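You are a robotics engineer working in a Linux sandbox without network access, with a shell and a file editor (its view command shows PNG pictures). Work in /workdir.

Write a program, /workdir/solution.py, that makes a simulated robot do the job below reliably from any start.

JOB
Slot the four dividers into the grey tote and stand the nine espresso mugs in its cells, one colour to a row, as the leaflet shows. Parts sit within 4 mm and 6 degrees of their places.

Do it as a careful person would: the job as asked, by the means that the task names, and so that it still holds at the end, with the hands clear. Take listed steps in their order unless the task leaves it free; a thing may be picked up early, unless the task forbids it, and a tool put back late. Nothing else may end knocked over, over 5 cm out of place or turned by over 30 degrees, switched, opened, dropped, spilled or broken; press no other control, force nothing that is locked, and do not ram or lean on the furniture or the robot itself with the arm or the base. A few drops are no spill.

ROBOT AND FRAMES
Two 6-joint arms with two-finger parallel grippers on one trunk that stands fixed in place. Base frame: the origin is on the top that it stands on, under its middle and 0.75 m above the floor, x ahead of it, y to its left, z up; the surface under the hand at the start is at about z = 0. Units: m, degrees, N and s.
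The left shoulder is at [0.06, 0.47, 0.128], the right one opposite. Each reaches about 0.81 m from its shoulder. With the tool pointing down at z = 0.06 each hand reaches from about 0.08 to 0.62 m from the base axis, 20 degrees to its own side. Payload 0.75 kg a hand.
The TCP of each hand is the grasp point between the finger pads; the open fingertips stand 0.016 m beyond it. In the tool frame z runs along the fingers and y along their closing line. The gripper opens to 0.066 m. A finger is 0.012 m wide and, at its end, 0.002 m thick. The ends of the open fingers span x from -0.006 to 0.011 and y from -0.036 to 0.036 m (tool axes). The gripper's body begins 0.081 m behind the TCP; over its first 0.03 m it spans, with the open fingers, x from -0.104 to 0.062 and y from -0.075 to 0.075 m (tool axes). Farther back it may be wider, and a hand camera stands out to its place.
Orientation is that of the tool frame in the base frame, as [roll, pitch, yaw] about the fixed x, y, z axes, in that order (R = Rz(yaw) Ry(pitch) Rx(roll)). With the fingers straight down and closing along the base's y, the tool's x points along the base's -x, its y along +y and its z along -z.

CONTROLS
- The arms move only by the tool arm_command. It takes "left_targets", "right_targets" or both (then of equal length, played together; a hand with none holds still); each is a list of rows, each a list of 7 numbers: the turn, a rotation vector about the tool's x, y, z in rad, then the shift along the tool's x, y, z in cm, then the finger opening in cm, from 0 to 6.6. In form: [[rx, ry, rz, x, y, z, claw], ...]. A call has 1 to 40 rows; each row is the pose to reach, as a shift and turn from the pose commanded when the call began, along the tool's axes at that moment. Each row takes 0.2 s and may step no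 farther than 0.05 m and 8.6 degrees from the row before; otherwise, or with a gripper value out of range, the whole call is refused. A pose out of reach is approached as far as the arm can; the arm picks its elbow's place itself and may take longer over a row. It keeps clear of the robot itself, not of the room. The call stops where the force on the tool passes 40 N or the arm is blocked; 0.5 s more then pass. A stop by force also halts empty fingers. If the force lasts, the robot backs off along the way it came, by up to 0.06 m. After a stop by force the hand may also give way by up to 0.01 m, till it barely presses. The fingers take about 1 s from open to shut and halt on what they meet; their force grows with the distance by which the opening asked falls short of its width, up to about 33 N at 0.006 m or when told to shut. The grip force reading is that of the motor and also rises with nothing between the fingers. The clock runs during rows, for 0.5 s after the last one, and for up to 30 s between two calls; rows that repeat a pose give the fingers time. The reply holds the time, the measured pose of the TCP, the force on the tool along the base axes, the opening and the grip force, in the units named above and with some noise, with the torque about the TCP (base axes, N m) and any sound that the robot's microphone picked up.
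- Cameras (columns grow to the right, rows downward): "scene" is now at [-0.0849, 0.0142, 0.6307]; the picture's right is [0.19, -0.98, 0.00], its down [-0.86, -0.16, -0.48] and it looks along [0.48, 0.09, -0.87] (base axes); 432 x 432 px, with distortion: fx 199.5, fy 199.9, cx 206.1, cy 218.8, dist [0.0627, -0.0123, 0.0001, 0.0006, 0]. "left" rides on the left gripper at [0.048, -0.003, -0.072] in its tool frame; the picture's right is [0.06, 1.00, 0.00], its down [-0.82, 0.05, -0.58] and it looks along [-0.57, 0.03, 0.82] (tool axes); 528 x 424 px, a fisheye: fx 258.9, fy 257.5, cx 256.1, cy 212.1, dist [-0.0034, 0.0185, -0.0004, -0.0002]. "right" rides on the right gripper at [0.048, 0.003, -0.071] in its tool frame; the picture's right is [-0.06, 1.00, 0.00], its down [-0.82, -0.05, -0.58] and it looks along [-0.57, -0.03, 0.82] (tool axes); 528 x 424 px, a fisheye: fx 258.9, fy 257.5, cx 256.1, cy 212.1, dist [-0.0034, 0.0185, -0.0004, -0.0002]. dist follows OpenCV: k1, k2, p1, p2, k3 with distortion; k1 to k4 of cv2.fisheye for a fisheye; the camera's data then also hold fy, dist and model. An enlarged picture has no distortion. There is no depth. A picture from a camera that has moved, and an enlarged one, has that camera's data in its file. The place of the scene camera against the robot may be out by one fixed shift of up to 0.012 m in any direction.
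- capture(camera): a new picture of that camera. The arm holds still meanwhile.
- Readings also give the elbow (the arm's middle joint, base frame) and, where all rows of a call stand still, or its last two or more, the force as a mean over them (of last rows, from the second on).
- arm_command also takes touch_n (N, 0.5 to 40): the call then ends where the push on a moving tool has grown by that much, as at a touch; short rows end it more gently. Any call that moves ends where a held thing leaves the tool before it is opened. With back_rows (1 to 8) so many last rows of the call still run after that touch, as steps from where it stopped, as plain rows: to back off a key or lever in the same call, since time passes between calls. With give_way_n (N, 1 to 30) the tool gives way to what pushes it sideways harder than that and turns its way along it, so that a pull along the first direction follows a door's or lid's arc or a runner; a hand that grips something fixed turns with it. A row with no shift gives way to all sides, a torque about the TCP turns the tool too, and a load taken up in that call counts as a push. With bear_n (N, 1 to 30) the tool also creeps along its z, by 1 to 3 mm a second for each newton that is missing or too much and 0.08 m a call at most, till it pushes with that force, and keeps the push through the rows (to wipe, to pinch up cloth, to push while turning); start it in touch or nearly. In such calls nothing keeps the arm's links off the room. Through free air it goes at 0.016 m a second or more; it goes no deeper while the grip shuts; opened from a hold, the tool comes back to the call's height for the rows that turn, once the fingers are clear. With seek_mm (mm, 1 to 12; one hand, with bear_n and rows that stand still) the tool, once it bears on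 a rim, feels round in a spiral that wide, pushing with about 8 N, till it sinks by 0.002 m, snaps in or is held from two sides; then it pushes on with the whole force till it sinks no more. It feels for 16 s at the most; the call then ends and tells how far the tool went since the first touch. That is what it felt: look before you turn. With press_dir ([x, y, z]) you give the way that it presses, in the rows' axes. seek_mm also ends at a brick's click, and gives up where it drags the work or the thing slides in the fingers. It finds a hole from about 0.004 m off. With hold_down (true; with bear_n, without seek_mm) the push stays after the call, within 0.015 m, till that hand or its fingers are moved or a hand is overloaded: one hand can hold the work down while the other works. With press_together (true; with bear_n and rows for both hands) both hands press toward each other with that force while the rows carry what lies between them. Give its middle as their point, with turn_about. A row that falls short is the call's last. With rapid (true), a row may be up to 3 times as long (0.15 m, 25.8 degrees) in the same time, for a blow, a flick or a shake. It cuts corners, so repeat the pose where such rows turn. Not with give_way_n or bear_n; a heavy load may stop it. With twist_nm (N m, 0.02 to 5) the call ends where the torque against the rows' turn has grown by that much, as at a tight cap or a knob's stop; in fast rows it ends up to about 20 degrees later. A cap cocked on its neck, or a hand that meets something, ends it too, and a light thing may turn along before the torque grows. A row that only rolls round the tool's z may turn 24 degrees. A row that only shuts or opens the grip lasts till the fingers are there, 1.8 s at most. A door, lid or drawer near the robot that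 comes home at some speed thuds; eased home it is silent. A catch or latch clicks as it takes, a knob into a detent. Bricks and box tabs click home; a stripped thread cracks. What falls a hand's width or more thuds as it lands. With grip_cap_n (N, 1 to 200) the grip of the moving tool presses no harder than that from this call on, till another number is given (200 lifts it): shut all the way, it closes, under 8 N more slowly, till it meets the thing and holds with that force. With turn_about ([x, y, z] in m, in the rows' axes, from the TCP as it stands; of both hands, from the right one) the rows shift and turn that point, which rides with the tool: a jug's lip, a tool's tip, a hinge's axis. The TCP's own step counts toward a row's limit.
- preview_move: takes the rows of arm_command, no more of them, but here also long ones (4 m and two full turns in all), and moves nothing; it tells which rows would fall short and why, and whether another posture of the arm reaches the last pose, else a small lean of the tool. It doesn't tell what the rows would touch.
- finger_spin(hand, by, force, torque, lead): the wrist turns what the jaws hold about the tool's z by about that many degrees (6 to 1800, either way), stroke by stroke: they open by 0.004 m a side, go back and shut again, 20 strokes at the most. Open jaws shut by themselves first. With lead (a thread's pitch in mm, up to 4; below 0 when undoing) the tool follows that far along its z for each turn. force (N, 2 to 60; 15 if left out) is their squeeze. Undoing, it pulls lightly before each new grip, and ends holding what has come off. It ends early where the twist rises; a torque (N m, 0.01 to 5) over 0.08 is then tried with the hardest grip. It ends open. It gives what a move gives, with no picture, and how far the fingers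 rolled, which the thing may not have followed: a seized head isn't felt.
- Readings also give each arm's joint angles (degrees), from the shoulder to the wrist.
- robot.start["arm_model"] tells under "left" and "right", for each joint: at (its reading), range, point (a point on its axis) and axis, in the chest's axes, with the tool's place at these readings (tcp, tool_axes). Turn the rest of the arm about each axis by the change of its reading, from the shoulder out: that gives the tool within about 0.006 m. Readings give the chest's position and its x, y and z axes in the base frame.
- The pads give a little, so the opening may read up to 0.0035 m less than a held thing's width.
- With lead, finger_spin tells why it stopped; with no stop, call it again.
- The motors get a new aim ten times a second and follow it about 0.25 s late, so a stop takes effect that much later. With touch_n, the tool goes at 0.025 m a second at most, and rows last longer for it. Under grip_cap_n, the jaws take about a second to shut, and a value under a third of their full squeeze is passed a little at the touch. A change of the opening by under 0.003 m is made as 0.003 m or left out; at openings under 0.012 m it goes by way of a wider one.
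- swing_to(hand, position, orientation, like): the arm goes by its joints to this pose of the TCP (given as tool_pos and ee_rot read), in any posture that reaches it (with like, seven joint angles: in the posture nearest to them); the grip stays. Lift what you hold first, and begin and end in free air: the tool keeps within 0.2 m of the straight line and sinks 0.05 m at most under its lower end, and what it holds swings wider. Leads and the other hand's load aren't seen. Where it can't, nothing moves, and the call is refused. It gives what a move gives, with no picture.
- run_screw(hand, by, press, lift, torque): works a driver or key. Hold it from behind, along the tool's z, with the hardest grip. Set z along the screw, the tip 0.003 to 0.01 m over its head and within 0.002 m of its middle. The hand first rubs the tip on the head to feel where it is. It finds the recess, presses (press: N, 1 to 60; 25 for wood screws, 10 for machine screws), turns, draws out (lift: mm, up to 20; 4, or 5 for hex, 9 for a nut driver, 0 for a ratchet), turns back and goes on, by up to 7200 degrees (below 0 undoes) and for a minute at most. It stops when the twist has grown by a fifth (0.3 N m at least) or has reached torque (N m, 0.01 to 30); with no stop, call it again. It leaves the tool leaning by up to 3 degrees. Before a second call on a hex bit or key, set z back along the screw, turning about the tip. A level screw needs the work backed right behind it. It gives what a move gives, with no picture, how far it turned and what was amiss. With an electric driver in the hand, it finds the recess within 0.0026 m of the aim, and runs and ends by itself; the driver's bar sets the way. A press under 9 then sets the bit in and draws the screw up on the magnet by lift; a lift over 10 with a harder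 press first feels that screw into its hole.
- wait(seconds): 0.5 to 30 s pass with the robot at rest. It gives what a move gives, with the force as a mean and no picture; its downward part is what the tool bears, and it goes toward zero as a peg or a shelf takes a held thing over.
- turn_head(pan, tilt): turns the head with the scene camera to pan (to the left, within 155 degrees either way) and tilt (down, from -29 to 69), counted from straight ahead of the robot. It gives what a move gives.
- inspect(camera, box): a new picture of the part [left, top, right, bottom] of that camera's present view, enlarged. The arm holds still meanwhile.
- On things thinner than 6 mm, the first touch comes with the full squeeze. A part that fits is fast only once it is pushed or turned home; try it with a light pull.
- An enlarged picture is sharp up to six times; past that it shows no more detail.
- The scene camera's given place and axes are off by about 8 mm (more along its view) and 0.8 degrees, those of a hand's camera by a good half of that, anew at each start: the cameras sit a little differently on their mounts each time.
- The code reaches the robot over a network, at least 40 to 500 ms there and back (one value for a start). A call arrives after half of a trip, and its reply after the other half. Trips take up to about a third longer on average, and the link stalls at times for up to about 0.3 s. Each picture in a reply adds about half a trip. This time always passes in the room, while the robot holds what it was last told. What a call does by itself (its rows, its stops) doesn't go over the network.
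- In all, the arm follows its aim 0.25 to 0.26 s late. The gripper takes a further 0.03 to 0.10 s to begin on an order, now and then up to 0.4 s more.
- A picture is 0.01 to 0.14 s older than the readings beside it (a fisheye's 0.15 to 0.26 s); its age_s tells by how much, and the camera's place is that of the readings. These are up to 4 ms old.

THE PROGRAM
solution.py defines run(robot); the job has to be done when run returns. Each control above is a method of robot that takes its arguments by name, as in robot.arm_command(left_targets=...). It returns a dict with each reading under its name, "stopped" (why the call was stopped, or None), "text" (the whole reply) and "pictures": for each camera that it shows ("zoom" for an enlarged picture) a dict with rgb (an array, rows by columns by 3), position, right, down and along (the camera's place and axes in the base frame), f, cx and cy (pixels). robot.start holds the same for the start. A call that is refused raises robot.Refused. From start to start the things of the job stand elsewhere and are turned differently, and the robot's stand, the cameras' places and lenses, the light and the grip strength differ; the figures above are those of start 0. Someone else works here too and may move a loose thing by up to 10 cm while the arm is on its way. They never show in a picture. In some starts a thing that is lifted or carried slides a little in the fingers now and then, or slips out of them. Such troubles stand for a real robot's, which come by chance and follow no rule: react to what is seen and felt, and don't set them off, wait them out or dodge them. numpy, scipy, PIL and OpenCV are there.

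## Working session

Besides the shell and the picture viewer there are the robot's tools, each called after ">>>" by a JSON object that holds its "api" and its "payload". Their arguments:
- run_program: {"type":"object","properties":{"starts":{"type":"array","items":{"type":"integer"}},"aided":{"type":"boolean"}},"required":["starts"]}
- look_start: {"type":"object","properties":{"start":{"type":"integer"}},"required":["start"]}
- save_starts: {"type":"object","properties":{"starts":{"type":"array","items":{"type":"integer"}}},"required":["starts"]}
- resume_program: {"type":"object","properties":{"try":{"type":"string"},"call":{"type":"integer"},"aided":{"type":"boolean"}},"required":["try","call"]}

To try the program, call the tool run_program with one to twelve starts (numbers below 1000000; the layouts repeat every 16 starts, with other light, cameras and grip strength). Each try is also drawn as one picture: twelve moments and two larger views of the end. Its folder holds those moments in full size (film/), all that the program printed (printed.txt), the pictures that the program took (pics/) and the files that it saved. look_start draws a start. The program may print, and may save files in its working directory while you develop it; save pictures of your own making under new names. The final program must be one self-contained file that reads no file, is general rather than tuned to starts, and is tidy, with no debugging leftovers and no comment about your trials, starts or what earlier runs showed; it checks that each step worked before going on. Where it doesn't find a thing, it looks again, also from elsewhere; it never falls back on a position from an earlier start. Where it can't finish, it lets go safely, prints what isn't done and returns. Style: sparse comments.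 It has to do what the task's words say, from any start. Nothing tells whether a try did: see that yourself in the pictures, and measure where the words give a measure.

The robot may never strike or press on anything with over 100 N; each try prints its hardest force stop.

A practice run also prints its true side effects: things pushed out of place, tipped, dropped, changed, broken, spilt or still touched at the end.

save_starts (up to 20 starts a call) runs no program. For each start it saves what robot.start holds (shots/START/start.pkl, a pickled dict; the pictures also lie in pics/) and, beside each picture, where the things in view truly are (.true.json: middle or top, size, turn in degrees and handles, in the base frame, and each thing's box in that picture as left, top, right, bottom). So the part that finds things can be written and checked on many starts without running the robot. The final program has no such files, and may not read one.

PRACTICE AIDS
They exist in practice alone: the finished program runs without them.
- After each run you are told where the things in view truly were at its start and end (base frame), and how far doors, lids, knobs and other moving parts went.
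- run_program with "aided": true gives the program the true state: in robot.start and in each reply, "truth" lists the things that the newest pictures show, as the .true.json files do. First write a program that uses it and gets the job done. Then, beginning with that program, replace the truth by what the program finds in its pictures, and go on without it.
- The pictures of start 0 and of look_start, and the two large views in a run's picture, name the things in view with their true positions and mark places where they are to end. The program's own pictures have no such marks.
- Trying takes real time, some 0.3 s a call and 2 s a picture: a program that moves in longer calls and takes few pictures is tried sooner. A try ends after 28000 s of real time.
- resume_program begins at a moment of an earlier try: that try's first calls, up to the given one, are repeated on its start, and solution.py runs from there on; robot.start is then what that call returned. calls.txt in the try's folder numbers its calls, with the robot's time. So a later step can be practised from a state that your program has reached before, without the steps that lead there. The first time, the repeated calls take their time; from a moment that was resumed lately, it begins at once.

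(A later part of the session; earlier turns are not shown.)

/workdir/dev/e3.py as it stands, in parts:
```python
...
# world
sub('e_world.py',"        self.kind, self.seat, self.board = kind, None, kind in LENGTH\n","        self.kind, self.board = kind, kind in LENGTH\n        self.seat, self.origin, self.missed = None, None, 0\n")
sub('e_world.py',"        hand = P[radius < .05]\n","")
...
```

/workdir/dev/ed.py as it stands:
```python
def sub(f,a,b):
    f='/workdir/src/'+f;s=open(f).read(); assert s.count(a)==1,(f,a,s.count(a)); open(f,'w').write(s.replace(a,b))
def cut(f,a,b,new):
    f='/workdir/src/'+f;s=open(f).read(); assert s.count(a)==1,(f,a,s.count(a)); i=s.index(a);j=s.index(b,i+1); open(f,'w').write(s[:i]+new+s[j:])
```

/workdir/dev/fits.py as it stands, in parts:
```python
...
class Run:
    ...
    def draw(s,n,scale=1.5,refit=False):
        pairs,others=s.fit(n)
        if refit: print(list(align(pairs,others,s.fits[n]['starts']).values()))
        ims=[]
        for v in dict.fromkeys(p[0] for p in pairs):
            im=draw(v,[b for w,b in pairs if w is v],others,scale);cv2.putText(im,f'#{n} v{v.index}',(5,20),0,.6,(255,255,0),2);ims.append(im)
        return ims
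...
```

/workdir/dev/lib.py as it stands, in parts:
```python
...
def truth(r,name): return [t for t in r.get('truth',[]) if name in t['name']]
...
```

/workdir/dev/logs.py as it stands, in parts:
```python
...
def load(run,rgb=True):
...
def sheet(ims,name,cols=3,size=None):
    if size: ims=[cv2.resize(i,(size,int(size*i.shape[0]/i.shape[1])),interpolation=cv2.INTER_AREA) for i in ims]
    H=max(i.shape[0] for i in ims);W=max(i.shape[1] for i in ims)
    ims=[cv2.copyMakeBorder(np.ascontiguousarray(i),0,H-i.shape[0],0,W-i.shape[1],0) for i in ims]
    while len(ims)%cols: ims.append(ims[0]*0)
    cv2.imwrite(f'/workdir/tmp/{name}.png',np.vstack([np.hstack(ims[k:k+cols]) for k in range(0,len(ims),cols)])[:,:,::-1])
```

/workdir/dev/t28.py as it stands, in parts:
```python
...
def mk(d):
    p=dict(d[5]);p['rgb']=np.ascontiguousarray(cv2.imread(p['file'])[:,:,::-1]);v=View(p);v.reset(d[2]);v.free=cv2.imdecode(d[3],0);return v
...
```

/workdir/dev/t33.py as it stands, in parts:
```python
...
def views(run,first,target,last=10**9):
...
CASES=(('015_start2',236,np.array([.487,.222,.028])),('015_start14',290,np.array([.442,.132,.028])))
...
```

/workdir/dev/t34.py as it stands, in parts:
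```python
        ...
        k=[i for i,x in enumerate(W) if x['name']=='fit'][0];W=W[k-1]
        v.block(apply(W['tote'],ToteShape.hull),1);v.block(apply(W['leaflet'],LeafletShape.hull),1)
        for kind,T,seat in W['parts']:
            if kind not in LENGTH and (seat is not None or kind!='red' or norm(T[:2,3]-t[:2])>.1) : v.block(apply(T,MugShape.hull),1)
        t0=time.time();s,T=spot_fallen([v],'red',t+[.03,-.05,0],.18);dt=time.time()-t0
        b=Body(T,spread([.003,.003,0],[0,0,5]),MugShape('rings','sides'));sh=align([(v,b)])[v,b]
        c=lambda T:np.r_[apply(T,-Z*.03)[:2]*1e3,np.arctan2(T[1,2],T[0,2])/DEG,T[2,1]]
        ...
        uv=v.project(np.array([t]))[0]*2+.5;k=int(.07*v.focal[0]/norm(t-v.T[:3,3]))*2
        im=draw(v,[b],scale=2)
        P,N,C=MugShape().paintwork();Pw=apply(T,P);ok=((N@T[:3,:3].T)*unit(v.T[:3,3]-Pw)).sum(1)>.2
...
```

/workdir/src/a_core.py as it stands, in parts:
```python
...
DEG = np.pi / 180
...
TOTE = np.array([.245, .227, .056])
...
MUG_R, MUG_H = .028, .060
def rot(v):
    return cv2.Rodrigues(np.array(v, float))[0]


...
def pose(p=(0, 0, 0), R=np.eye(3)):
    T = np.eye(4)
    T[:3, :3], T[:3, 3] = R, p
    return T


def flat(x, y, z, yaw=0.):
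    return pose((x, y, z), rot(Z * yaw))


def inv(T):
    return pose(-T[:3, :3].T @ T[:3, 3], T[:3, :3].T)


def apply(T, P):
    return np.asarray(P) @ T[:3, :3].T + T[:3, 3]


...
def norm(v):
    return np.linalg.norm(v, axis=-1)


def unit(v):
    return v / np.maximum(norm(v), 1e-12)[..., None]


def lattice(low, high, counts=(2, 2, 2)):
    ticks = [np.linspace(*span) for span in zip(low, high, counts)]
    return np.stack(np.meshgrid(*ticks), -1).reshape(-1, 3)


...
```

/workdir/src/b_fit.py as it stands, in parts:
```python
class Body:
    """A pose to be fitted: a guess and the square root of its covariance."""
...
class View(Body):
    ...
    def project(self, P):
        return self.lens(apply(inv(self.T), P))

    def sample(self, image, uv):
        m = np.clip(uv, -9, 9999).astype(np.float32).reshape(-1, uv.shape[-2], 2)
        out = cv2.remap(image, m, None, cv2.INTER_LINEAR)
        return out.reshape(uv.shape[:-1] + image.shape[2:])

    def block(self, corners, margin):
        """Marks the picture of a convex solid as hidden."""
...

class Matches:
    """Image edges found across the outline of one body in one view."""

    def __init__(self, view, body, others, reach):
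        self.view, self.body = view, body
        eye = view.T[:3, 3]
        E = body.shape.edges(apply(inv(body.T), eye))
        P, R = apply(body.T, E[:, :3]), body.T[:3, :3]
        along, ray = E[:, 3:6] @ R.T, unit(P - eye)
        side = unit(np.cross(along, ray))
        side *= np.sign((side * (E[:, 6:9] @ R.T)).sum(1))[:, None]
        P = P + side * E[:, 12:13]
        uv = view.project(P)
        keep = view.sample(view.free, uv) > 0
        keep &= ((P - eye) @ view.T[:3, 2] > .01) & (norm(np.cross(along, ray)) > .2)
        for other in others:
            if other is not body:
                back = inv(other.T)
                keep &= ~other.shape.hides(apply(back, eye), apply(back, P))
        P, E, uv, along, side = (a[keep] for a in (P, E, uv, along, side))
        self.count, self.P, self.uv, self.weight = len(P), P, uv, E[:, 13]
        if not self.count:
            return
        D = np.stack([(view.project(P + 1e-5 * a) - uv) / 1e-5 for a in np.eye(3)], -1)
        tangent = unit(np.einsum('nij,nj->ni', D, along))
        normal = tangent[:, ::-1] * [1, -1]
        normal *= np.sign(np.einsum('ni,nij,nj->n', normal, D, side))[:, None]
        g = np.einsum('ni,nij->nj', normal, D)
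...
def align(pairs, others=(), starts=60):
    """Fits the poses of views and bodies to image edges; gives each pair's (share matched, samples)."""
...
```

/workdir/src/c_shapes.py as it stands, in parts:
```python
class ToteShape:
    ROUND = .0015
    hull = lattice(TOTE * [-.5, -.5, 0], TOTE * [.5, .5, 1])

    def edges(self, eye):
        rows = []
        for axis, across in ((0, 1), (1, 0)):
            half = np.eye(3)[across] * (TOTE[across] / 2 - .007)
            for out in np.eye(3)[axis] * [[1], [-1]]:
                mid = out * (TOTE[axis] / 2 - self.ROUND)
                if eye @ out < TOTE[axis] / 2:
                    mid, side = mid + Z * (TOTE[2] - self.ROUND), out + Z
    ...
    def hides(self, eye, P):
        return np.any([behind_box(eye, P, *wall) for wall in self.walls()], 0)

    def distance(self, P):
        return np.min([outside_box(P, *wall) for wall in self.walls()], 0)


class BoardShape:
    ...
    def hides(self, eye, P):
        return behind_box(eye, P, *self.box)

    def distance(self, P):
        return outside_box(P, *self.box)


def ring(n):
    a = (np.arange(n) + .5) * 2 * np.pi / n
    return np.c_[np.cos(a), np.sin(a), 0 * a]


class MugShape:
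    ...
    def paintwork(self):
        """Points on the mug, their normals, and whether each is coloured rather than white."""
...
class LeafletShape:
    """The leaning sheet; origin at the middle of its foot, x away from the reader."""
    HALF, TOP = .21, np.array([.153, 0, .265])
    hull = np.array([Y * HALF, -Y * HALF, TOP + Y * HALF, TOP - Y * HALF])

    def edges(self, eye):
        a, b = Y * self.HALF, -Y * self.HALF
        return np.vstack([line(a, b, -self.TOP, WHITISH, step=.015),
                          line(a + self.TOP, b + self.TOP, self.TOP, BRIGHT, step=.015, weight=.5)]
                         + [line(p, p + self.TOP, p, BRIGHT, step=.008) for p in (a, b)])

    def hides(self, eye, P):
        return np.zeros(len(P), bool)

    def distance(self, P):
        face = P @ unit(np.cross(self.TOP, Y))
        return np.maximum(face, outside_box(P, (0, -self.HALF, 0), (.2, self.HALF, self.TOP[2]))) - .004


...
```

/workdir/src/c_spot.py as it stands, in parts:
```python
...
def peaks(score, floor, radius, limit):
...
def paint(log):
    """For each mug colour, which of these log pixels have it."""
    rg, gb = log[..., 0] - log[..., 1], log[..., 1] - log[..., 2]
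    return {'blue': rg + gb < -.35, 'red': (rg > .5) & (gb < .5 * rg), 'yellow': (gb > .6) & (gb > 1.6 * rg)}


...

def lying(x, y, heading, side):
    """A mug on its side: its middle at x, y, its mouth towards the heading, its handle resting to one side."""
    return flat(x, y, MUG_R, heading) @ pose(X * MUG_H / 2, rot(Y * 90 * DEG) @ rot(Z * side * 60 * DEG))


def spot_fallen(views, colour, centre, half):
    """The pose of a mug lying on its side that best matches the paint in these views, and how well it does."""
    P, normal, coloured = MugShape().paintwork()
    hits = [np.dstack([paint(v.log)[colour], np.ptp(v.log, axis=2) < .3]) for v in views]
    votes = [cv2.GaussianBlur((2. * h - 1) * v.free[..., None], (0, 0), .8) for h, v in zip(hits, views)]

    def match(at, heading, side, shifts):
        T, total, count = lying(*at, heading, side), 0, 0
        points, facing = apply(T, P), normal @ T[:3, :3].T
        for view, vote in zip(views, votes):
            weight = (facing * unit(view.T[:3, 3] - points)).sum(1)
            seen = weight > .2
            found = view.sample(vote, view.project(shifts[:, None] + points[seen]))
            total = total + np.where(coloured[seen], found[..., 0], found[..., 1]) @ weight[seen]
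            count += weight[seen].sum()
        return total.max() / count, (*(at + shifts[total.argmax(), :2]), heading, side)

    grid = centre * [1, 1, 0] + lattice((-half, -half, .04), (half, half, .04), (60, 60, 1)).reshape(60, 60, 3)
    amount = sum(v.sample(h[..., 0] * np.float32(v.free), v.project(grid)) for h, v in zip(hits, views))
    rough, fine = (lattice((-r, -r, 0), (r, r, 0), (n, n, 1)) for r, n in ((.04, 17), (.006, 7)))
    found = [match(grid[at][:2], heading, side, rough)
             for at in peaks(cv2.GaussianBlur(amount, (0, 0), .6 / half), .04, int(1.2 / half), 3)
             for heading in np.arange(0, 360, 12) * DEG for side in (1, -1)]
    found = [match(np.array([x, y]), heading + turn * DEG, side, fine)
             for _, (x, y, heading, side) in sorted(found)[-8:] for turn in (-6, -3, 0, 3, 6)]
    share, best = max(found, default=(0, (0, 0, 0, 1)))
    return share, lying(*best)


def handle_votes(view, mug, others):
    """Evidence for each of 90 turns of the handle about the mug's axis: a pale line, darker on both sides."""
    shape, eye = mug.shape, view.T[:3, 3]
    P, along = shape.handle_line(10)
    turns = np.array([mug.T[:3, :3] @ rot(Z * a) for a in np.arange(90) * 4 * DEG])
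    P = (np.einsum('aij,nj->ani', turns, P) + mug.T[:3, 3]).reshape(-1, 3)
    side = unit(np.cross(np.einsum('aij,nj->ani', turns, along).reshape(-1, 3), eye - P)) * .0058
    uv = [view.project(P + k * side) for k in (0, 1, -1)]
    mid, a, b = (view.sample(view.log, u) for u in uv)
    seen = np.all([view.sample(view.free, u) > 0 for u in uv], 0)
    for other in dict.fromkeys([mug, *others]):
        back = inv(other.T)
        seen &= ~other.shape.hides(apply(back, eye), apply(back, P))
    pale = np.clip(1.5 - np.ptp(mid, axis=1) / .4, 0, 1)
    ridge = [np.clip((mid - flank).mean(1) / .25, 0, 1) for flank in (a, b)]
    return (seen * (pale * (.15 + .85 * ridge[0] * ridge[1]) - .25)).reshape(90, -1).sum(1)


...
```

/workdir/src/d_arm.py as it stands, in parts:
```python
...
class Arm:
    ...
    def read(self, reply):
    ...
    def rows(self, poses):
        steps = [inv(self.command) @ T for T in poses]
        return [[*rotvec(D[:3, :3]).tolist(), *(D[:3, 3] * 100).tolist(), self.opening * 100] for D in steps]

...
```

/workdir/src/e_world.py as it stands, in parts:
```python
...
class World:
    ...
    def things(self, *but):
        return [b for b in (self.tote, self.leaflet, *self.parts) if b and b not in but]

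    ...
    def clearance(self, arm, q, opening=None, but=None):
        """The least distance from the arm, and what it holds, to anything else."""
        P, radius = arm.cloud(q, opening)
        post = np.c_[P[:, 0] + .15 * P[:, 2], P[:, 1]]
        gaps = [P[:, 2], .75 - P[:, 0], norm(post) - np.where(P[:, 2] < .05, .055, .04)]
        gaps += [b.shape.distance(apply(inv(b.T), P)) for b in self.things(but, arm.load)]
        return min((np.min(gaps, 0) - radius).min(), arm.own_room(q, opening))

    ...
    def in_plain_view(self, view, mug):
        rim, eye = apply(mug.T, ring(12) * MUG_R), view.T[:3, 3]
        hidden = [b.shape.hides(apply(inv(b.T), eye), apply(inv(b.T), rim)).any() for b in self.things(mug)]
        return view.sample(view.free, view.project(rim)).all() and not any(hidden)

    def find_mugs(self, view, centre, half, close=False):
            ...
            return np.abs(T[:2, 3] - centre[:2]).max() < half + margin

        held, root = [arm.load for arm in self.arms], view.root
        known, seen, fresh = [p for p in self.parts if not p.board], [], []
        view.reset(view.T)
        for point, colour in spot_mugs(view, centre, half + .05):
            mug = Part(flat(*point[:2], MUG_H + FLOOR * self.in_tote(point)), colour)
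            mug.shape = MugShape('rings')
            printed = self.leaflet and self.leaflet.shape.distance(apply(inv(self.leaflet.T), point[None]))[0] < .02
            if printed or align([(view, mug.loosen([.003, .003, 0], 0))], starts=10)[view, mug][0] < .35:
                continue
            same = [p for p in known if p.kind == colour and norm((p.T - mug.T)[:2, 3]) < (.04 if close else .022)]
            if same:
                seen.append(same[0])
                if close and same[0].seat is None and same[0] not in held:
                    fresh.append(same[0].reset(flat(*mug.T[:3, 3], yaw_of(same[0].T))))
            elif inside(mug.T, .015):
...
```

View /workdir/tmp/a.png

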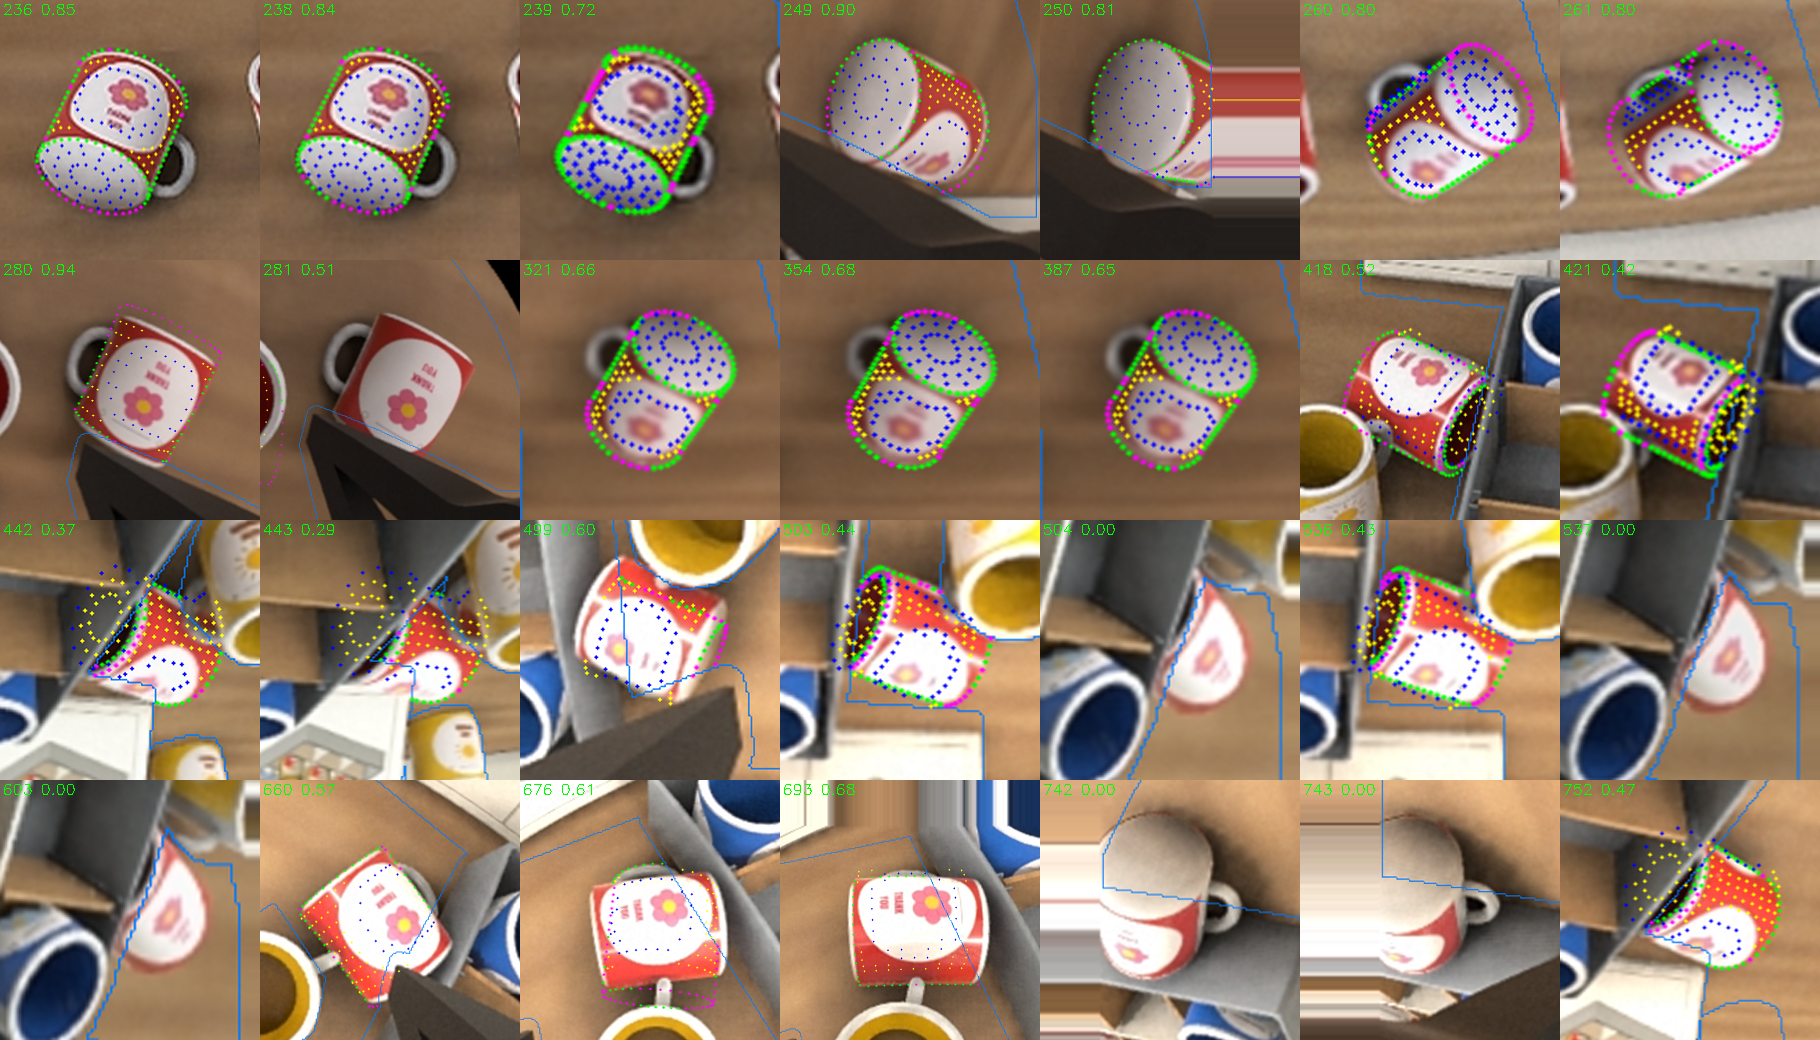

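```bash
cd /workdir/dev && python3 - <<'EOF'
from ed import *
sub('c_shapes.py','''    hull = lattice(TOTE * [-.5, -.5, 0], TOTE * [.5, .5, 1])
''','')
sub('c_shapes.py','''    hull = np.array([Y * HALF, -Y * HALF, TOP + Y * HALF, TOP - Y * HALF])
''','')
sub('b_fit.py','''class Matches:''','''def hidden(eye, P, bodies):
    """Which of these points lie behind one of the bodies."""
    backs = [(body.shape, inv(body.T)) for body in bodies]
    return np.any([np.zeros(len(P), bool)] + [shape.hides(apply(T, eye), apply(T, P)) for shape, T in backs], 0)


def room_at(P, bodies):
    """The distance from each of these points to the nearest of the bodies."""
    return np.min([body.shape.distance(apply(inv(body.T), P)) for body in bodies], 0)


class Matches:''')
sub('b_fit.py','''        for other in others:
            if other is not body:
                back = inv(other.T)
                keep &= ~other.shape.hides(apply(back, eye), apply(back, P))
''','''        keep &= ~hidden(eye, P, [other for other in others if other is not body])
''')
sub('c_spot.py','''    seen = np.all([view.sample(view.free, u) > 0 for u in uv], 0)
    for other in dict.fromkeys([mug, *others]):
        back = inv(other.T)
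        seen &= ~other.shape.hides(apply(back, eye), apply(back, P))
''','''    seen = np.all([view.sample(view.free, u) > 0 for u in uv], 0) & ~hidden(eye, P, {mug, *others})
''')
sub('e_world.py','''        rim, eye = apply(mug.T, ring(12) * MUG_R), view.T[:3, 3]
        hidden = [b.shape.hides(apply(inv(b.T), eye), apply(inv(b.T), rim)).any() for b in self.things(mug)]
        return view.sample(view.free, view.project(rim)).all() and not any(hidden)
''','''        rim = apply(mug.T, ring(12) * MUG_R)
        return view.sample(view.free, view.project(rim)).all() and not hidden(view.T[:3, 3], rim, self.things(mug)).any()
''')
sub('e_world.py','''        gaps = [P[:, 2], .75 - P[:, 0], norm(post) - np.where(P[:, 2] < .05, .055, .04)]
        gaps += [b.shape.distance(apply(inv(b.T), P)) for b in self.things(but, arm.load)]
''','''        gaps = [P[:, 2], .75 - P[:, 0], norm(post) - np.where(P[:, 2] < .05, .055, .04)]
        gaps += [room_at(P, [thing]) for thing in self.things(but, arm.load)]
''')
sub('e_world.py','''self.leaflet.shape.distance(apply(inv(self.leaflet.T), point[None]))[0] < .02''','''room_at(point[None], [self.leaflet])[0] < .02''')
cut('c_spot.py','def spot_fallen(','def handle_votes(','''def spot_fallen(views, colour, centre, half, others):
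    """How well the paint in these views matches a mug that lies on its side, and its likeliest pose."""
    P, normal, coloured = MugShape().paintwork()
    hits = [np.dstack([paint(v.log)[colour], np.ptp(v.log, axis=2) < .3]) for v in views]
    votes = [cv2.GaussianBlur((2. * h - 1) * v.free[..., None], (0, 0), .8) for h, v in zip(hits, views)]

    def match(at, heading, side, shifts, others=()):
        T, total, count = lying(*at, heading, side), 0, 0
        points, facing = apply(T, P), normal @ T[:3, :3].T
        for view, vote in zip(views, votes):
            weight = (facing * unit(view.T[:3, 3] - points)).sum(1)
            count += weight[weight > .2].sum()
            weight *= (weight > .2) & ~hidden(view.T[:3, 3], points, others)
            found = view.sample(vote, view.project(shifts[:, None] + points))
            total = total + np.where(coloured, found[..., 0], found[..., 1]) @ weight
        return total.max() / count, (*(at + shifts[total.argmax(), :2]), heading, side)

    grid = centre * [1, 1, 0] + lattice((-half, -half, .04), (half, half, .04), (60, 60, 1))
    amount = sum(v.sample(h[..., 0] * np.float32(v.free), v.project(grid)) for h, v in zip(hits, views))
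    amount = cv2.GaussianBlur((amount * (room_at(grid, others) > 0)).reshape(60, 60), (0, 0), .6 / half)
    rough, fine = (lattice((-r, -r, 0), (r, r, 0), (n, n, 1)) for r, n in ((.04, 17), (.006, 7)))
    found = []
    for at in peaks(amount, .04, int(1.2 / half), 3):
        at = grid.reshape(60, 60, 3)[at]
        shifts = rough[room_at(at + rough, others) > .018]
        found += [match(at[:2], heading, side, shifts)
                  for heading in np.arange(0, 360, 12) * DEG for side in (1, -1) if len(shifts)]
    found = [match(np.array([x, y]), heading + turn * DEG, side, fine, others)
             for _, (x, y, heading, side) in sorted(found)[-12:] for turn in (-6, -3, 0, 3, 6)]
    share, best = max(found, default=(0, (0, 0, 0, 1)))
    return share, lying(*best)


''')
s=open('t34.py').read()
s=s.replace("""        v.block(apply(W['tote'],ToteShape.hull),1);v.block(apply(W['leaflet'],LeafletShape.hull),1)
""","""        O=[Body(W['tote'],shape=ToteShape()),Body(W['leaflet'],shape=LeafletShape())]
""").replace("v.block(apply(T,MugShape.hull),1)","""
                O.append(Body(T,shape=MugShape()))
                if kind=='red': v.block(apply(T,MugShape.hull),1)""").replace(".18);dt",".18,O);dt").replace("align([(v,b)])","align([(v,b)],O)").replace("draw(v,[b],scale=2)","draw(v,[b],O,scale=2)")
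open('t34.py','w').write(s)
EOF
python3 t34.py
cat > t35.py <<'EOF'
# false alarms: any colour, in views with no fallen mug
from t28 import *
last={};rows=[]
for d in D:
    key=(d[0],tuple(np.round(d[2][:3,3],1)),d[5]['f']//50,d[5]['cx']//30)
    if key in last or d[0][-7:] in('_start2','start14'): continue
    last[key]=1
    v=mk(d);r=[kw for n,kw,_ in load(d[0],rgb=False) if n=='note' and kw['name']=='world'][0] if d[0] not in last else last[d[0]];last[d[0]]=r
    uv=np.array(v.rgb.shape[1::-1])/2;ray=v.T[:3,:3]@np.r_[(uv-v.centre)/v.focal,1];c=v.T[:3,3]+ray*(MUG_H-v.T[2,3])/ray[2]
    O=[Body(r['tote'],shape=ToteShape()),Body(r['leaflet'],shape=LeafletShape())];free=v.free
    M=[(k,Body(flat(*(np.array(p[:2])-.0085*np.array([np.cos(y*DEG),np.sin(y*DEG)])),p[2]+.03,y*DEG),shape=MugShape())) for k,p,y in d[4]]
    for col in('red','blue','yellow'):
        v.free=free.copy()
        for k,b in M:
            if k==col: v.block(apply(b.T,b.shape.hull),2)
        s,T=spot_fallen([v],col,c,.18,O+[b for _,b in M]);rows.append((round(s,2),col,d[0][-7:],d[1],T[:2,3]*1e3))
rows.sort(key=lambda r:-r[0]);print(len(rows))
for r in rows[:12]: print(r)
EOF
time python3 t35.py
```

```text
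015_start2
236 0.85 [483.64 229.97 -12.    -0.87] fit 0.59/89 [484.6  230.35  -8.68  -0.87] 0.9s
238 0.84 [483.64 229.07 -12.    -0.87] fit 0.56/89 [485.2  230.    -9.42  -0.87] 0.8s
239 0.72 [484.54 229.17 -12.    -0.87] fit 0.60/90 [485.81 229.25 -11.6   -0.87] 0.8s
249 0.90 [481.54 228.27 -15.    -0.87] fit 0.55/62 [482.09 227.87 -13.69  -0.87] 0.5s
250 0.81 [483.44 227.17 -18.    -0.87] fit 0.70/59 [484.9  229.43 -10.42  -0.87] 0.5s
260 0.80 [479.03 224.25 -12.    -0.87] fit 0.48/89 [477.93 229.8  -12.97  -0.87] 0.7s
261 0.80 [473.93 221.15  -9.    -0.87] fit 0.37/89 [474.5  217.22 -10.12  -0.87] 0.9s
280 0.94 [480.64 229.76  -9.    -0.87] fit 0.47/57 [479.39 230.73  -8.89  -0.87] 0.8s
281 0.56 [534.75 130.34 -99.     0.87] fit 0.15/63 [534.32 130.45 -96.65   0.87] 0.5s
321 0.66 [485.14 226.46  -9.    -0.87] fit 0.51/89 [486.87 227.54 -10.97  -0.87] 0.5s
354 0.68 [485.14 226.46  -9.    -0.87] fit 0.53/89 [486.3  227.78  -9.89  -0.87] 0.5s
387 0.65 [485.14 227.46  -9.    -0.87] fit 0.56/89 [486.99 227.93 -10.94  -0.87] 0.5s
015_start14
418 0.52 [ 437.93  132.76 -117.     -0.87] fit 0.49/98 [ 432.98  134.81 -114.14   -0.87] 0.3s
421 0.40 [ 438.83  132.76 -117.     -0.87] fit 0.53/99 [ 432.68  135.11 -113.01   -0.87] 0.3s
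442 0.41 [440.93 133.86  54.     0.87] fit 0.48/63 [437.14 133.75  56.38   0.87] 0.3s
443 0.37 [447.93 136.86  57.     0.87] fit 0.30/56 [447.76 137.43  58.04   0.87] 0.2s
499 0.78 [ 435.93  133.07 -114.     -0.87] fit 0.57/61 [ 431.55  135.99 -115.73   -0.87] 0.3s
503 0.43 [ 438.83  130.76 -120.     -0.87] fit 0.51/95 [ 433.06  132.67 -115.62   -0.87] 0.2s
504 0.00 [0.   0.   0.   0.87] fit 0.00/0 [0.   0.   0.   0.87] 0.0s
536 0.40 [ 436.83  132.76 -117.     -0.87] fit 0.47/94 [ 432.93  133.86 -113.28   -0.87] 0.3s
537 0.00 [0.   0.   0.   0.87] fit 0.00/0 [0.   0.   0.   0.87] 0.0s
603 0.00 [0.   0.   0.   0.87] fit 0.00/0 [0.   0.   0.   0.87] 0.0s
660 0.63 [ 431.03  139.17 -114.      0.87] fit 0.63/56 [ 432.82  139.38 -114.86    0.87] 0.3s
676 0.72 [434.93 133.07  66.     0.87] fit 0.69/63 [429.59 133.8   64.68   0.87] 0.4s
693 0.84 [ 436.03  133.07 -129.     -0.87] fit 0.65/63 [ 432.17  139.74 -115.03   -0.87] 0.5s
742 0.83 [ 426.75  135.86 -120.      0.87] fit 0.53/57 [ 431.63  139.89 -119.38    0.87] 0.4s
743 0.68 [ 419.75  116.86 -132.     -0.87] fit 0.54/35 [ 422.7   119.06 -135.11   -0.87] 0.4s
752 0.43 [425.93 131.97  66.    -0.87] fit 0.70/63 [431.42 129.41  65.1   -0.87] 0.4s
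753 0.39 [420.83 127.97  63.    -0.87] fit 0.56/59 [425.57 126.54  60.97  -0.87] 0.4s
863 0.76 [ 435.93  134.17 -114.     -0.87] fit 0.59/71 [ 431.58  135.74 -117.86   -0.87] 0.5s
1103 0.00 [0.   0.   0.   0.87] fit 0.00/0 [0.   0.   0.   0.87] 0.0s
462
(np.float64(0.41), 'yellow', '_start9', 392, array([240.42,  -7.58]))
(0, 'red', 'start10', 7, array([30.,  0.]))
(0, 'blue', 'start10', 7, array([30.,  0.]))
(0, 'yellow', 'start10', 7, array([30.,  0.]))
(0, 'red', 'start10', 8, array([30.,  0.]))
(0, 'blue', 'start10', 8, array([30.,  0.]))
(0, 'yellow', 'start10', 8, array([30.,  0.]))
(0, 'red', 'start10', 9, array([30.,  0.]))
(0, 'blue', 'start10', 9, array([30.,  0.]))
(0, 'yellow', 'start10', 9, array([30.,  0.]))
(0, 'red', 'start10', 10, array([30.,  0.]))
(0, 'blue', 'start10', 10, array([30.,  0.]))
real	0m21.525s
user	0m20.913s
sys	0m0.764s
```

```bash
cd /workdir/dev && python3 - <<'EOF'
from ed import *
cut('c_spot.py','def lying(','def spot_fallen(','''def lying(x, y, heading, roll):
    """A mug on its side: its middle at x, y, its mouth towards the heading, its handle rolled up from below."""
    return flat(x, y, MUG_R, heading) @ pose(X * MUG_H / 2, rot(Y * 90 * DEG) @ rot(Z * roll))


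''')
sub('c_spot.py','''    def match(at, heading, side, shifts, others=()):
        T, total, count = lying(*at, heading, side), 0, 0''','''    def match(x, y, heading, roll, shifts, others=()):
        T, total, count = lying(x, y, heading, roll), 0, 0''')
sub('c_spot.py','''        return total.max() / count, (*(at + shifts[total.argmax(), :2]), heading, side)''','''        return total.max() / count, (*((x, y) + shifts[total.argmax(), :2]), heading, roll)''')
cut('c_spot.py','''        found += [match(at[:2], heading, side, shifts)''','''def handle_votes''','''        found += [match(*at[:2], heading * DEG, roll * DEG, shifts) for heading in range(0, 360, 12)
                  for roll in (60, -60, 100, -100, 140, -140, 180) if len(shifts)]
    for step, keep in ((5 * DEG, 12), (3 * DEG, 3)):
        found = [match(x, y, heading + turn, roll + more, fine, others)
                 for _, (x, y, heading, roll) in sorted(found)[-keep:]
                 for turn in (-step, 0, step) for more in (-2.5 * step, 0, 2.5 * step)]
    share, best = max(found, default=(0, (0, 0, 0, 0)))
    return share, lying(*best)


''')
s=open('t34.py').read().replace("T[2,1]]","np.arctan2(-T[2,1],-T[2,0])/DEG]")
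s+='''
'''
open('t34.py','w').write(s)
EOF
python3 t34.py
```

```text
015_start2
236 0.87 [ 485.64  231.97  -10.   -112.5 ] fit 0.57/89 [ 484.58  230.31   -8.54 -112.5 ] 2.6s
238 0.85 [485.64 231.07 -12.    52.5 ] fit 0.53/90 [485.29 229.94  -9.49  52.5 ] 2.7s
239 0.71 [484.54 229.17 -12.    60.  ] fit 0.60/90 [485.81 229.25 -11.6   60.  ] 2.3s
249 0.90 [481.54 228.27 -16.    60.  ] fit 0.54/61 [480.87 227.62 -14.83  60.  ] 1.1s
250 0.86 [485.44 226.17 -16.    80.  ] fit 0.71/58 [484.93 229.38 -10.47  80.  ] 1.3s
260 0.87 [487.03 232.25  -5.    40.  ] fit 0.58/89 [486.39 228.6   -9.72  40.  ] 2.3s
261 0.91 [483.93 229.15 -10.    47.5 ] fit 0.55/89 [485.7  228.38  -9.56  47.5 ] 3.0s
280 0.94 [480.64 229.76 -10.    60.  ] fit 0.47/57 [479.4  230.72  -8.88  60.  ] 2.8s
281 0.57 [ 542.75  129.34 -100.    -72.5 ] fit 0.17/62 [ 544.74  129.53 -103.11  -72.5 ] 1.6s
321 0.72 [487.14 228.46 -12.    52.5 ] fit 0.52/89 [487.06 227.6  -10.93  52.5 ] 1.4s
354 0.73 [487.14 228.46 -10.    52.5 ] fit 0.53/89 [486.28 227.89  -9.65  52.5 ] 1.4s
387 0.69 [487.14 229.46 -10.    52.5 ] fit 0.55/89 [487.08 227.82 -11.15  52.5 ] 1.5s
015_start14
418 0.63 [ 433.93  132.76 -117.    -80.  ] fit 0.49/102 [ 432.98  134.76 -114.51  -80.  ] 1.0s
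421 0.49 [ 432.83  134.76 -117.     72.5 ] fit 0.54/98 [ 432.71  135.14 -113.28   72.5 ] 1.0s
442 0.44 [438.93 131.86  52.    92.5 ] fit 0.47/66 [434.56 130.45  54.19  92.5 ] 0.7s
443 0.41 [455.93 140.86  60.   100.  ] fit 0.28/57 [449.48 138.18  58.15 100.  ] 0.7s
499 0.79 [ 435.93  133.07 -116.     60.  ] fit 0.51/57 [ 433.92  138.22 -116.91   60.  ] 0.7s
503 0.46 [ 434.83  132.76 -120.     72.5 ] fit 0.51/97 [ 432.95  132.58 -115.92   72.5 ] 0.7s
504 0.00 [ 0.  0.  0. -0.] fit 0.00/0 [ 0.  0.  0. -0.] 0.0s
536 0.44 [ 434.83  132.76 -120.     72.5 ] fit 0.46/96 [ 432.92  133.85 -113.55   72.5 ] 0.8s
537 0.00 [ 0.  0.  0. -0.] fit 0.00/0 [ 0.  0.  0. -0.] 0.0s
603 0.00 [ 0.  0.  0. -0.] fit 0.00/0 [ 0.  0.  0. -0.] 0.0s
660 0.85 [ 433.03  139.17 -112.    -80.  ] fit 0.64/57 [ 432.84  139.39 -114.89  -80.  ] 0.9s
676 0.90 [ 431.93  138.07 -112.    -80.  ] fit 0.69/63 [ 432.4   139.76 -115.05  -80.  ] 1.3s
693 0.92 [ 433.03  138.07 -118.    -80.  ] fit 0.64/64 [ 432.22  139.76 -114.84  -80.  ] 1.4s
742 0.85 [ 428.75  135.86 -117.    -67.5 ] fit 0.64/58 [ 432.39  135.61 -114.1   -67.5 ] 1.1s
743 0.69 [ 421.75  116.86 -130.    -72.5 ] fit 0.56/33 [ 421.71  116.07 -128.68  -72.5 ] 1.2s
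752 0.55 [436.93 134.97  65.    80.  ] fit 0.69/63 [431.49 129.48  64.81  80.  ] 1.2s
753 0.53 [433.83 132.97  65.    80.  ] fit 0.55/58 [428.71 127.27  65.38  80.  ] 1.2s
863 0.83 [ 433.93  137.17 -113.    -87.5 ] fit 0.59/70 [ 431.16  136.22 -117.78  -87.5 ] 1.4s
1103 0.00 [ 0.  0.  0. -0.] fit 0.00/0 [ 0.  0.  0. -0.] 0.0s
```

View /workdir/tmp/a.png

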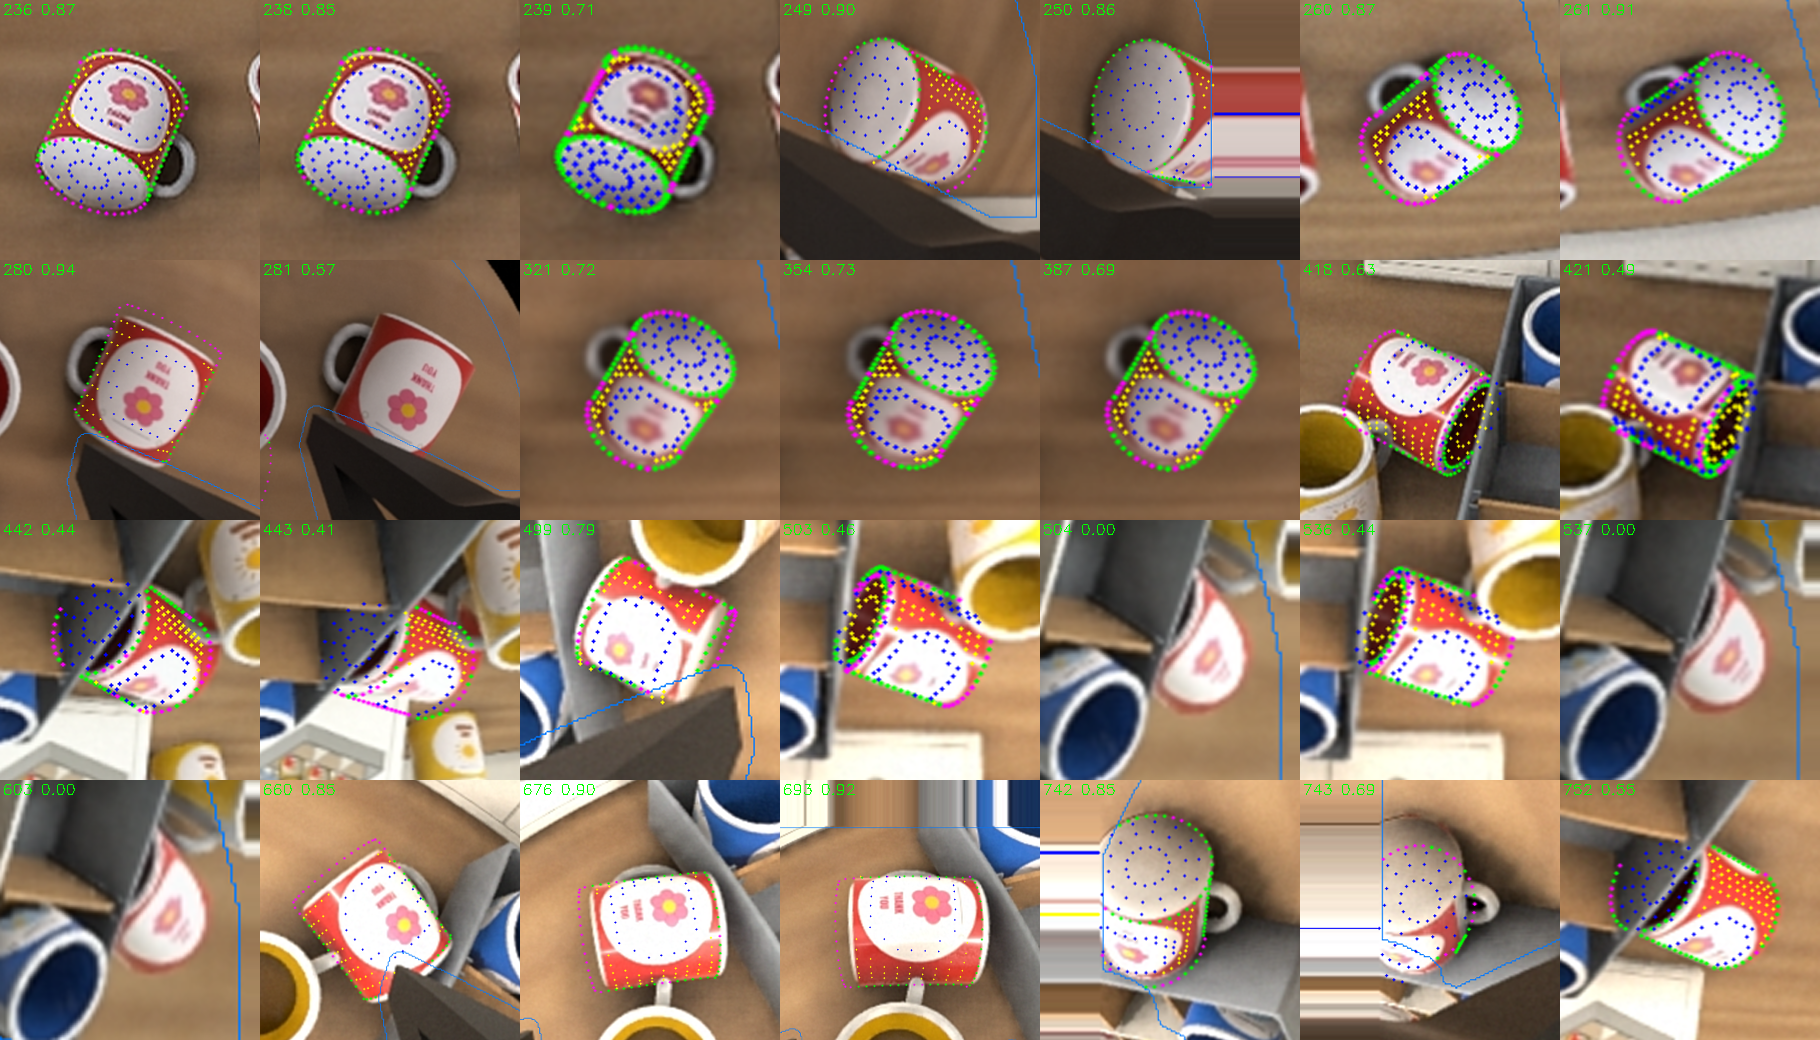

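```bash
cd /workdir/dev && cat > t36.py <<'EOF'
from t33 import *
ims=[]
for run,first,t,idx in ((*CASES[0],(280,249,250)),('015_start14',412,CASES[1][2],(693,742,863))):
    r,vs=views(run,first,t)
    for i in idx:
        v=[v for v in vs if v.index==i][0]
        uv=v.project(np.array([t]))[0];k=int(.055*v.focal[0]/norm(t-v.T[:3,3]))
        ims.append(cv2.resize(cv2.getRectSubPix(v.rgb,(2*k,2*k),tuple(map(float,uv))),(500,500),interpolation=cv2.INTER_CUBIC))
    print([x for x in r.truth[idx[0]]['truth'] if 'red' in x['name']])
sheet(ims,'a',3)
EOF
python3 t36.py
```

```text
[{'name': 'red espresso mug', 'centre': [0.458, 0.106, 0.03], 'size': [0.073, 0.056, 0.06], 'yaw': -178.0, 'tilt': 0, 'foot_top_z': [0.0, 0.06]}, {'name': 'red espresso mug', 'centre': [0.455, 0.201, 0.023], 'size': [0.073, 0.056, 0.06], 'yaw': -101.0, 'tilt': 90, 'foot_top_z': [-0.022, 0.067]}, {'name': 'red espresso mug', 'centre': [0.305, -0.161, 0.036], 'size': [0.073, 0.056, 0.06], 'yaw': -54.0, 'tilt': 0, 'foot_top_z': [0.006, 0.066]}]
[{'name': 'red espresso mug', 'centre': [0.434, 0.131, 0.025], 'size': [0.073, 0.056, 0.06], 'yaw': -24.0, 'tilt': 91, 'foot_top_z': [-0.011, 0.062]}, {'name': 'red espresso mug', 'centre': [0.312, -0.027, 0.036], 'size': [0.073, 0.056, 0.06], 'yaw': -52.0, 'tilt': 0, 'foot_top_z': [0.006, 0.066]}, {'name': 'red espresso mug', 'centre': [0.309, -0.105, 0.036], 'size': [0.073, 0.056, 0.06], 'yaw': -51.0, 'tilt': 0, 'foot_top_z': [0.006, 0.066]}]
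```

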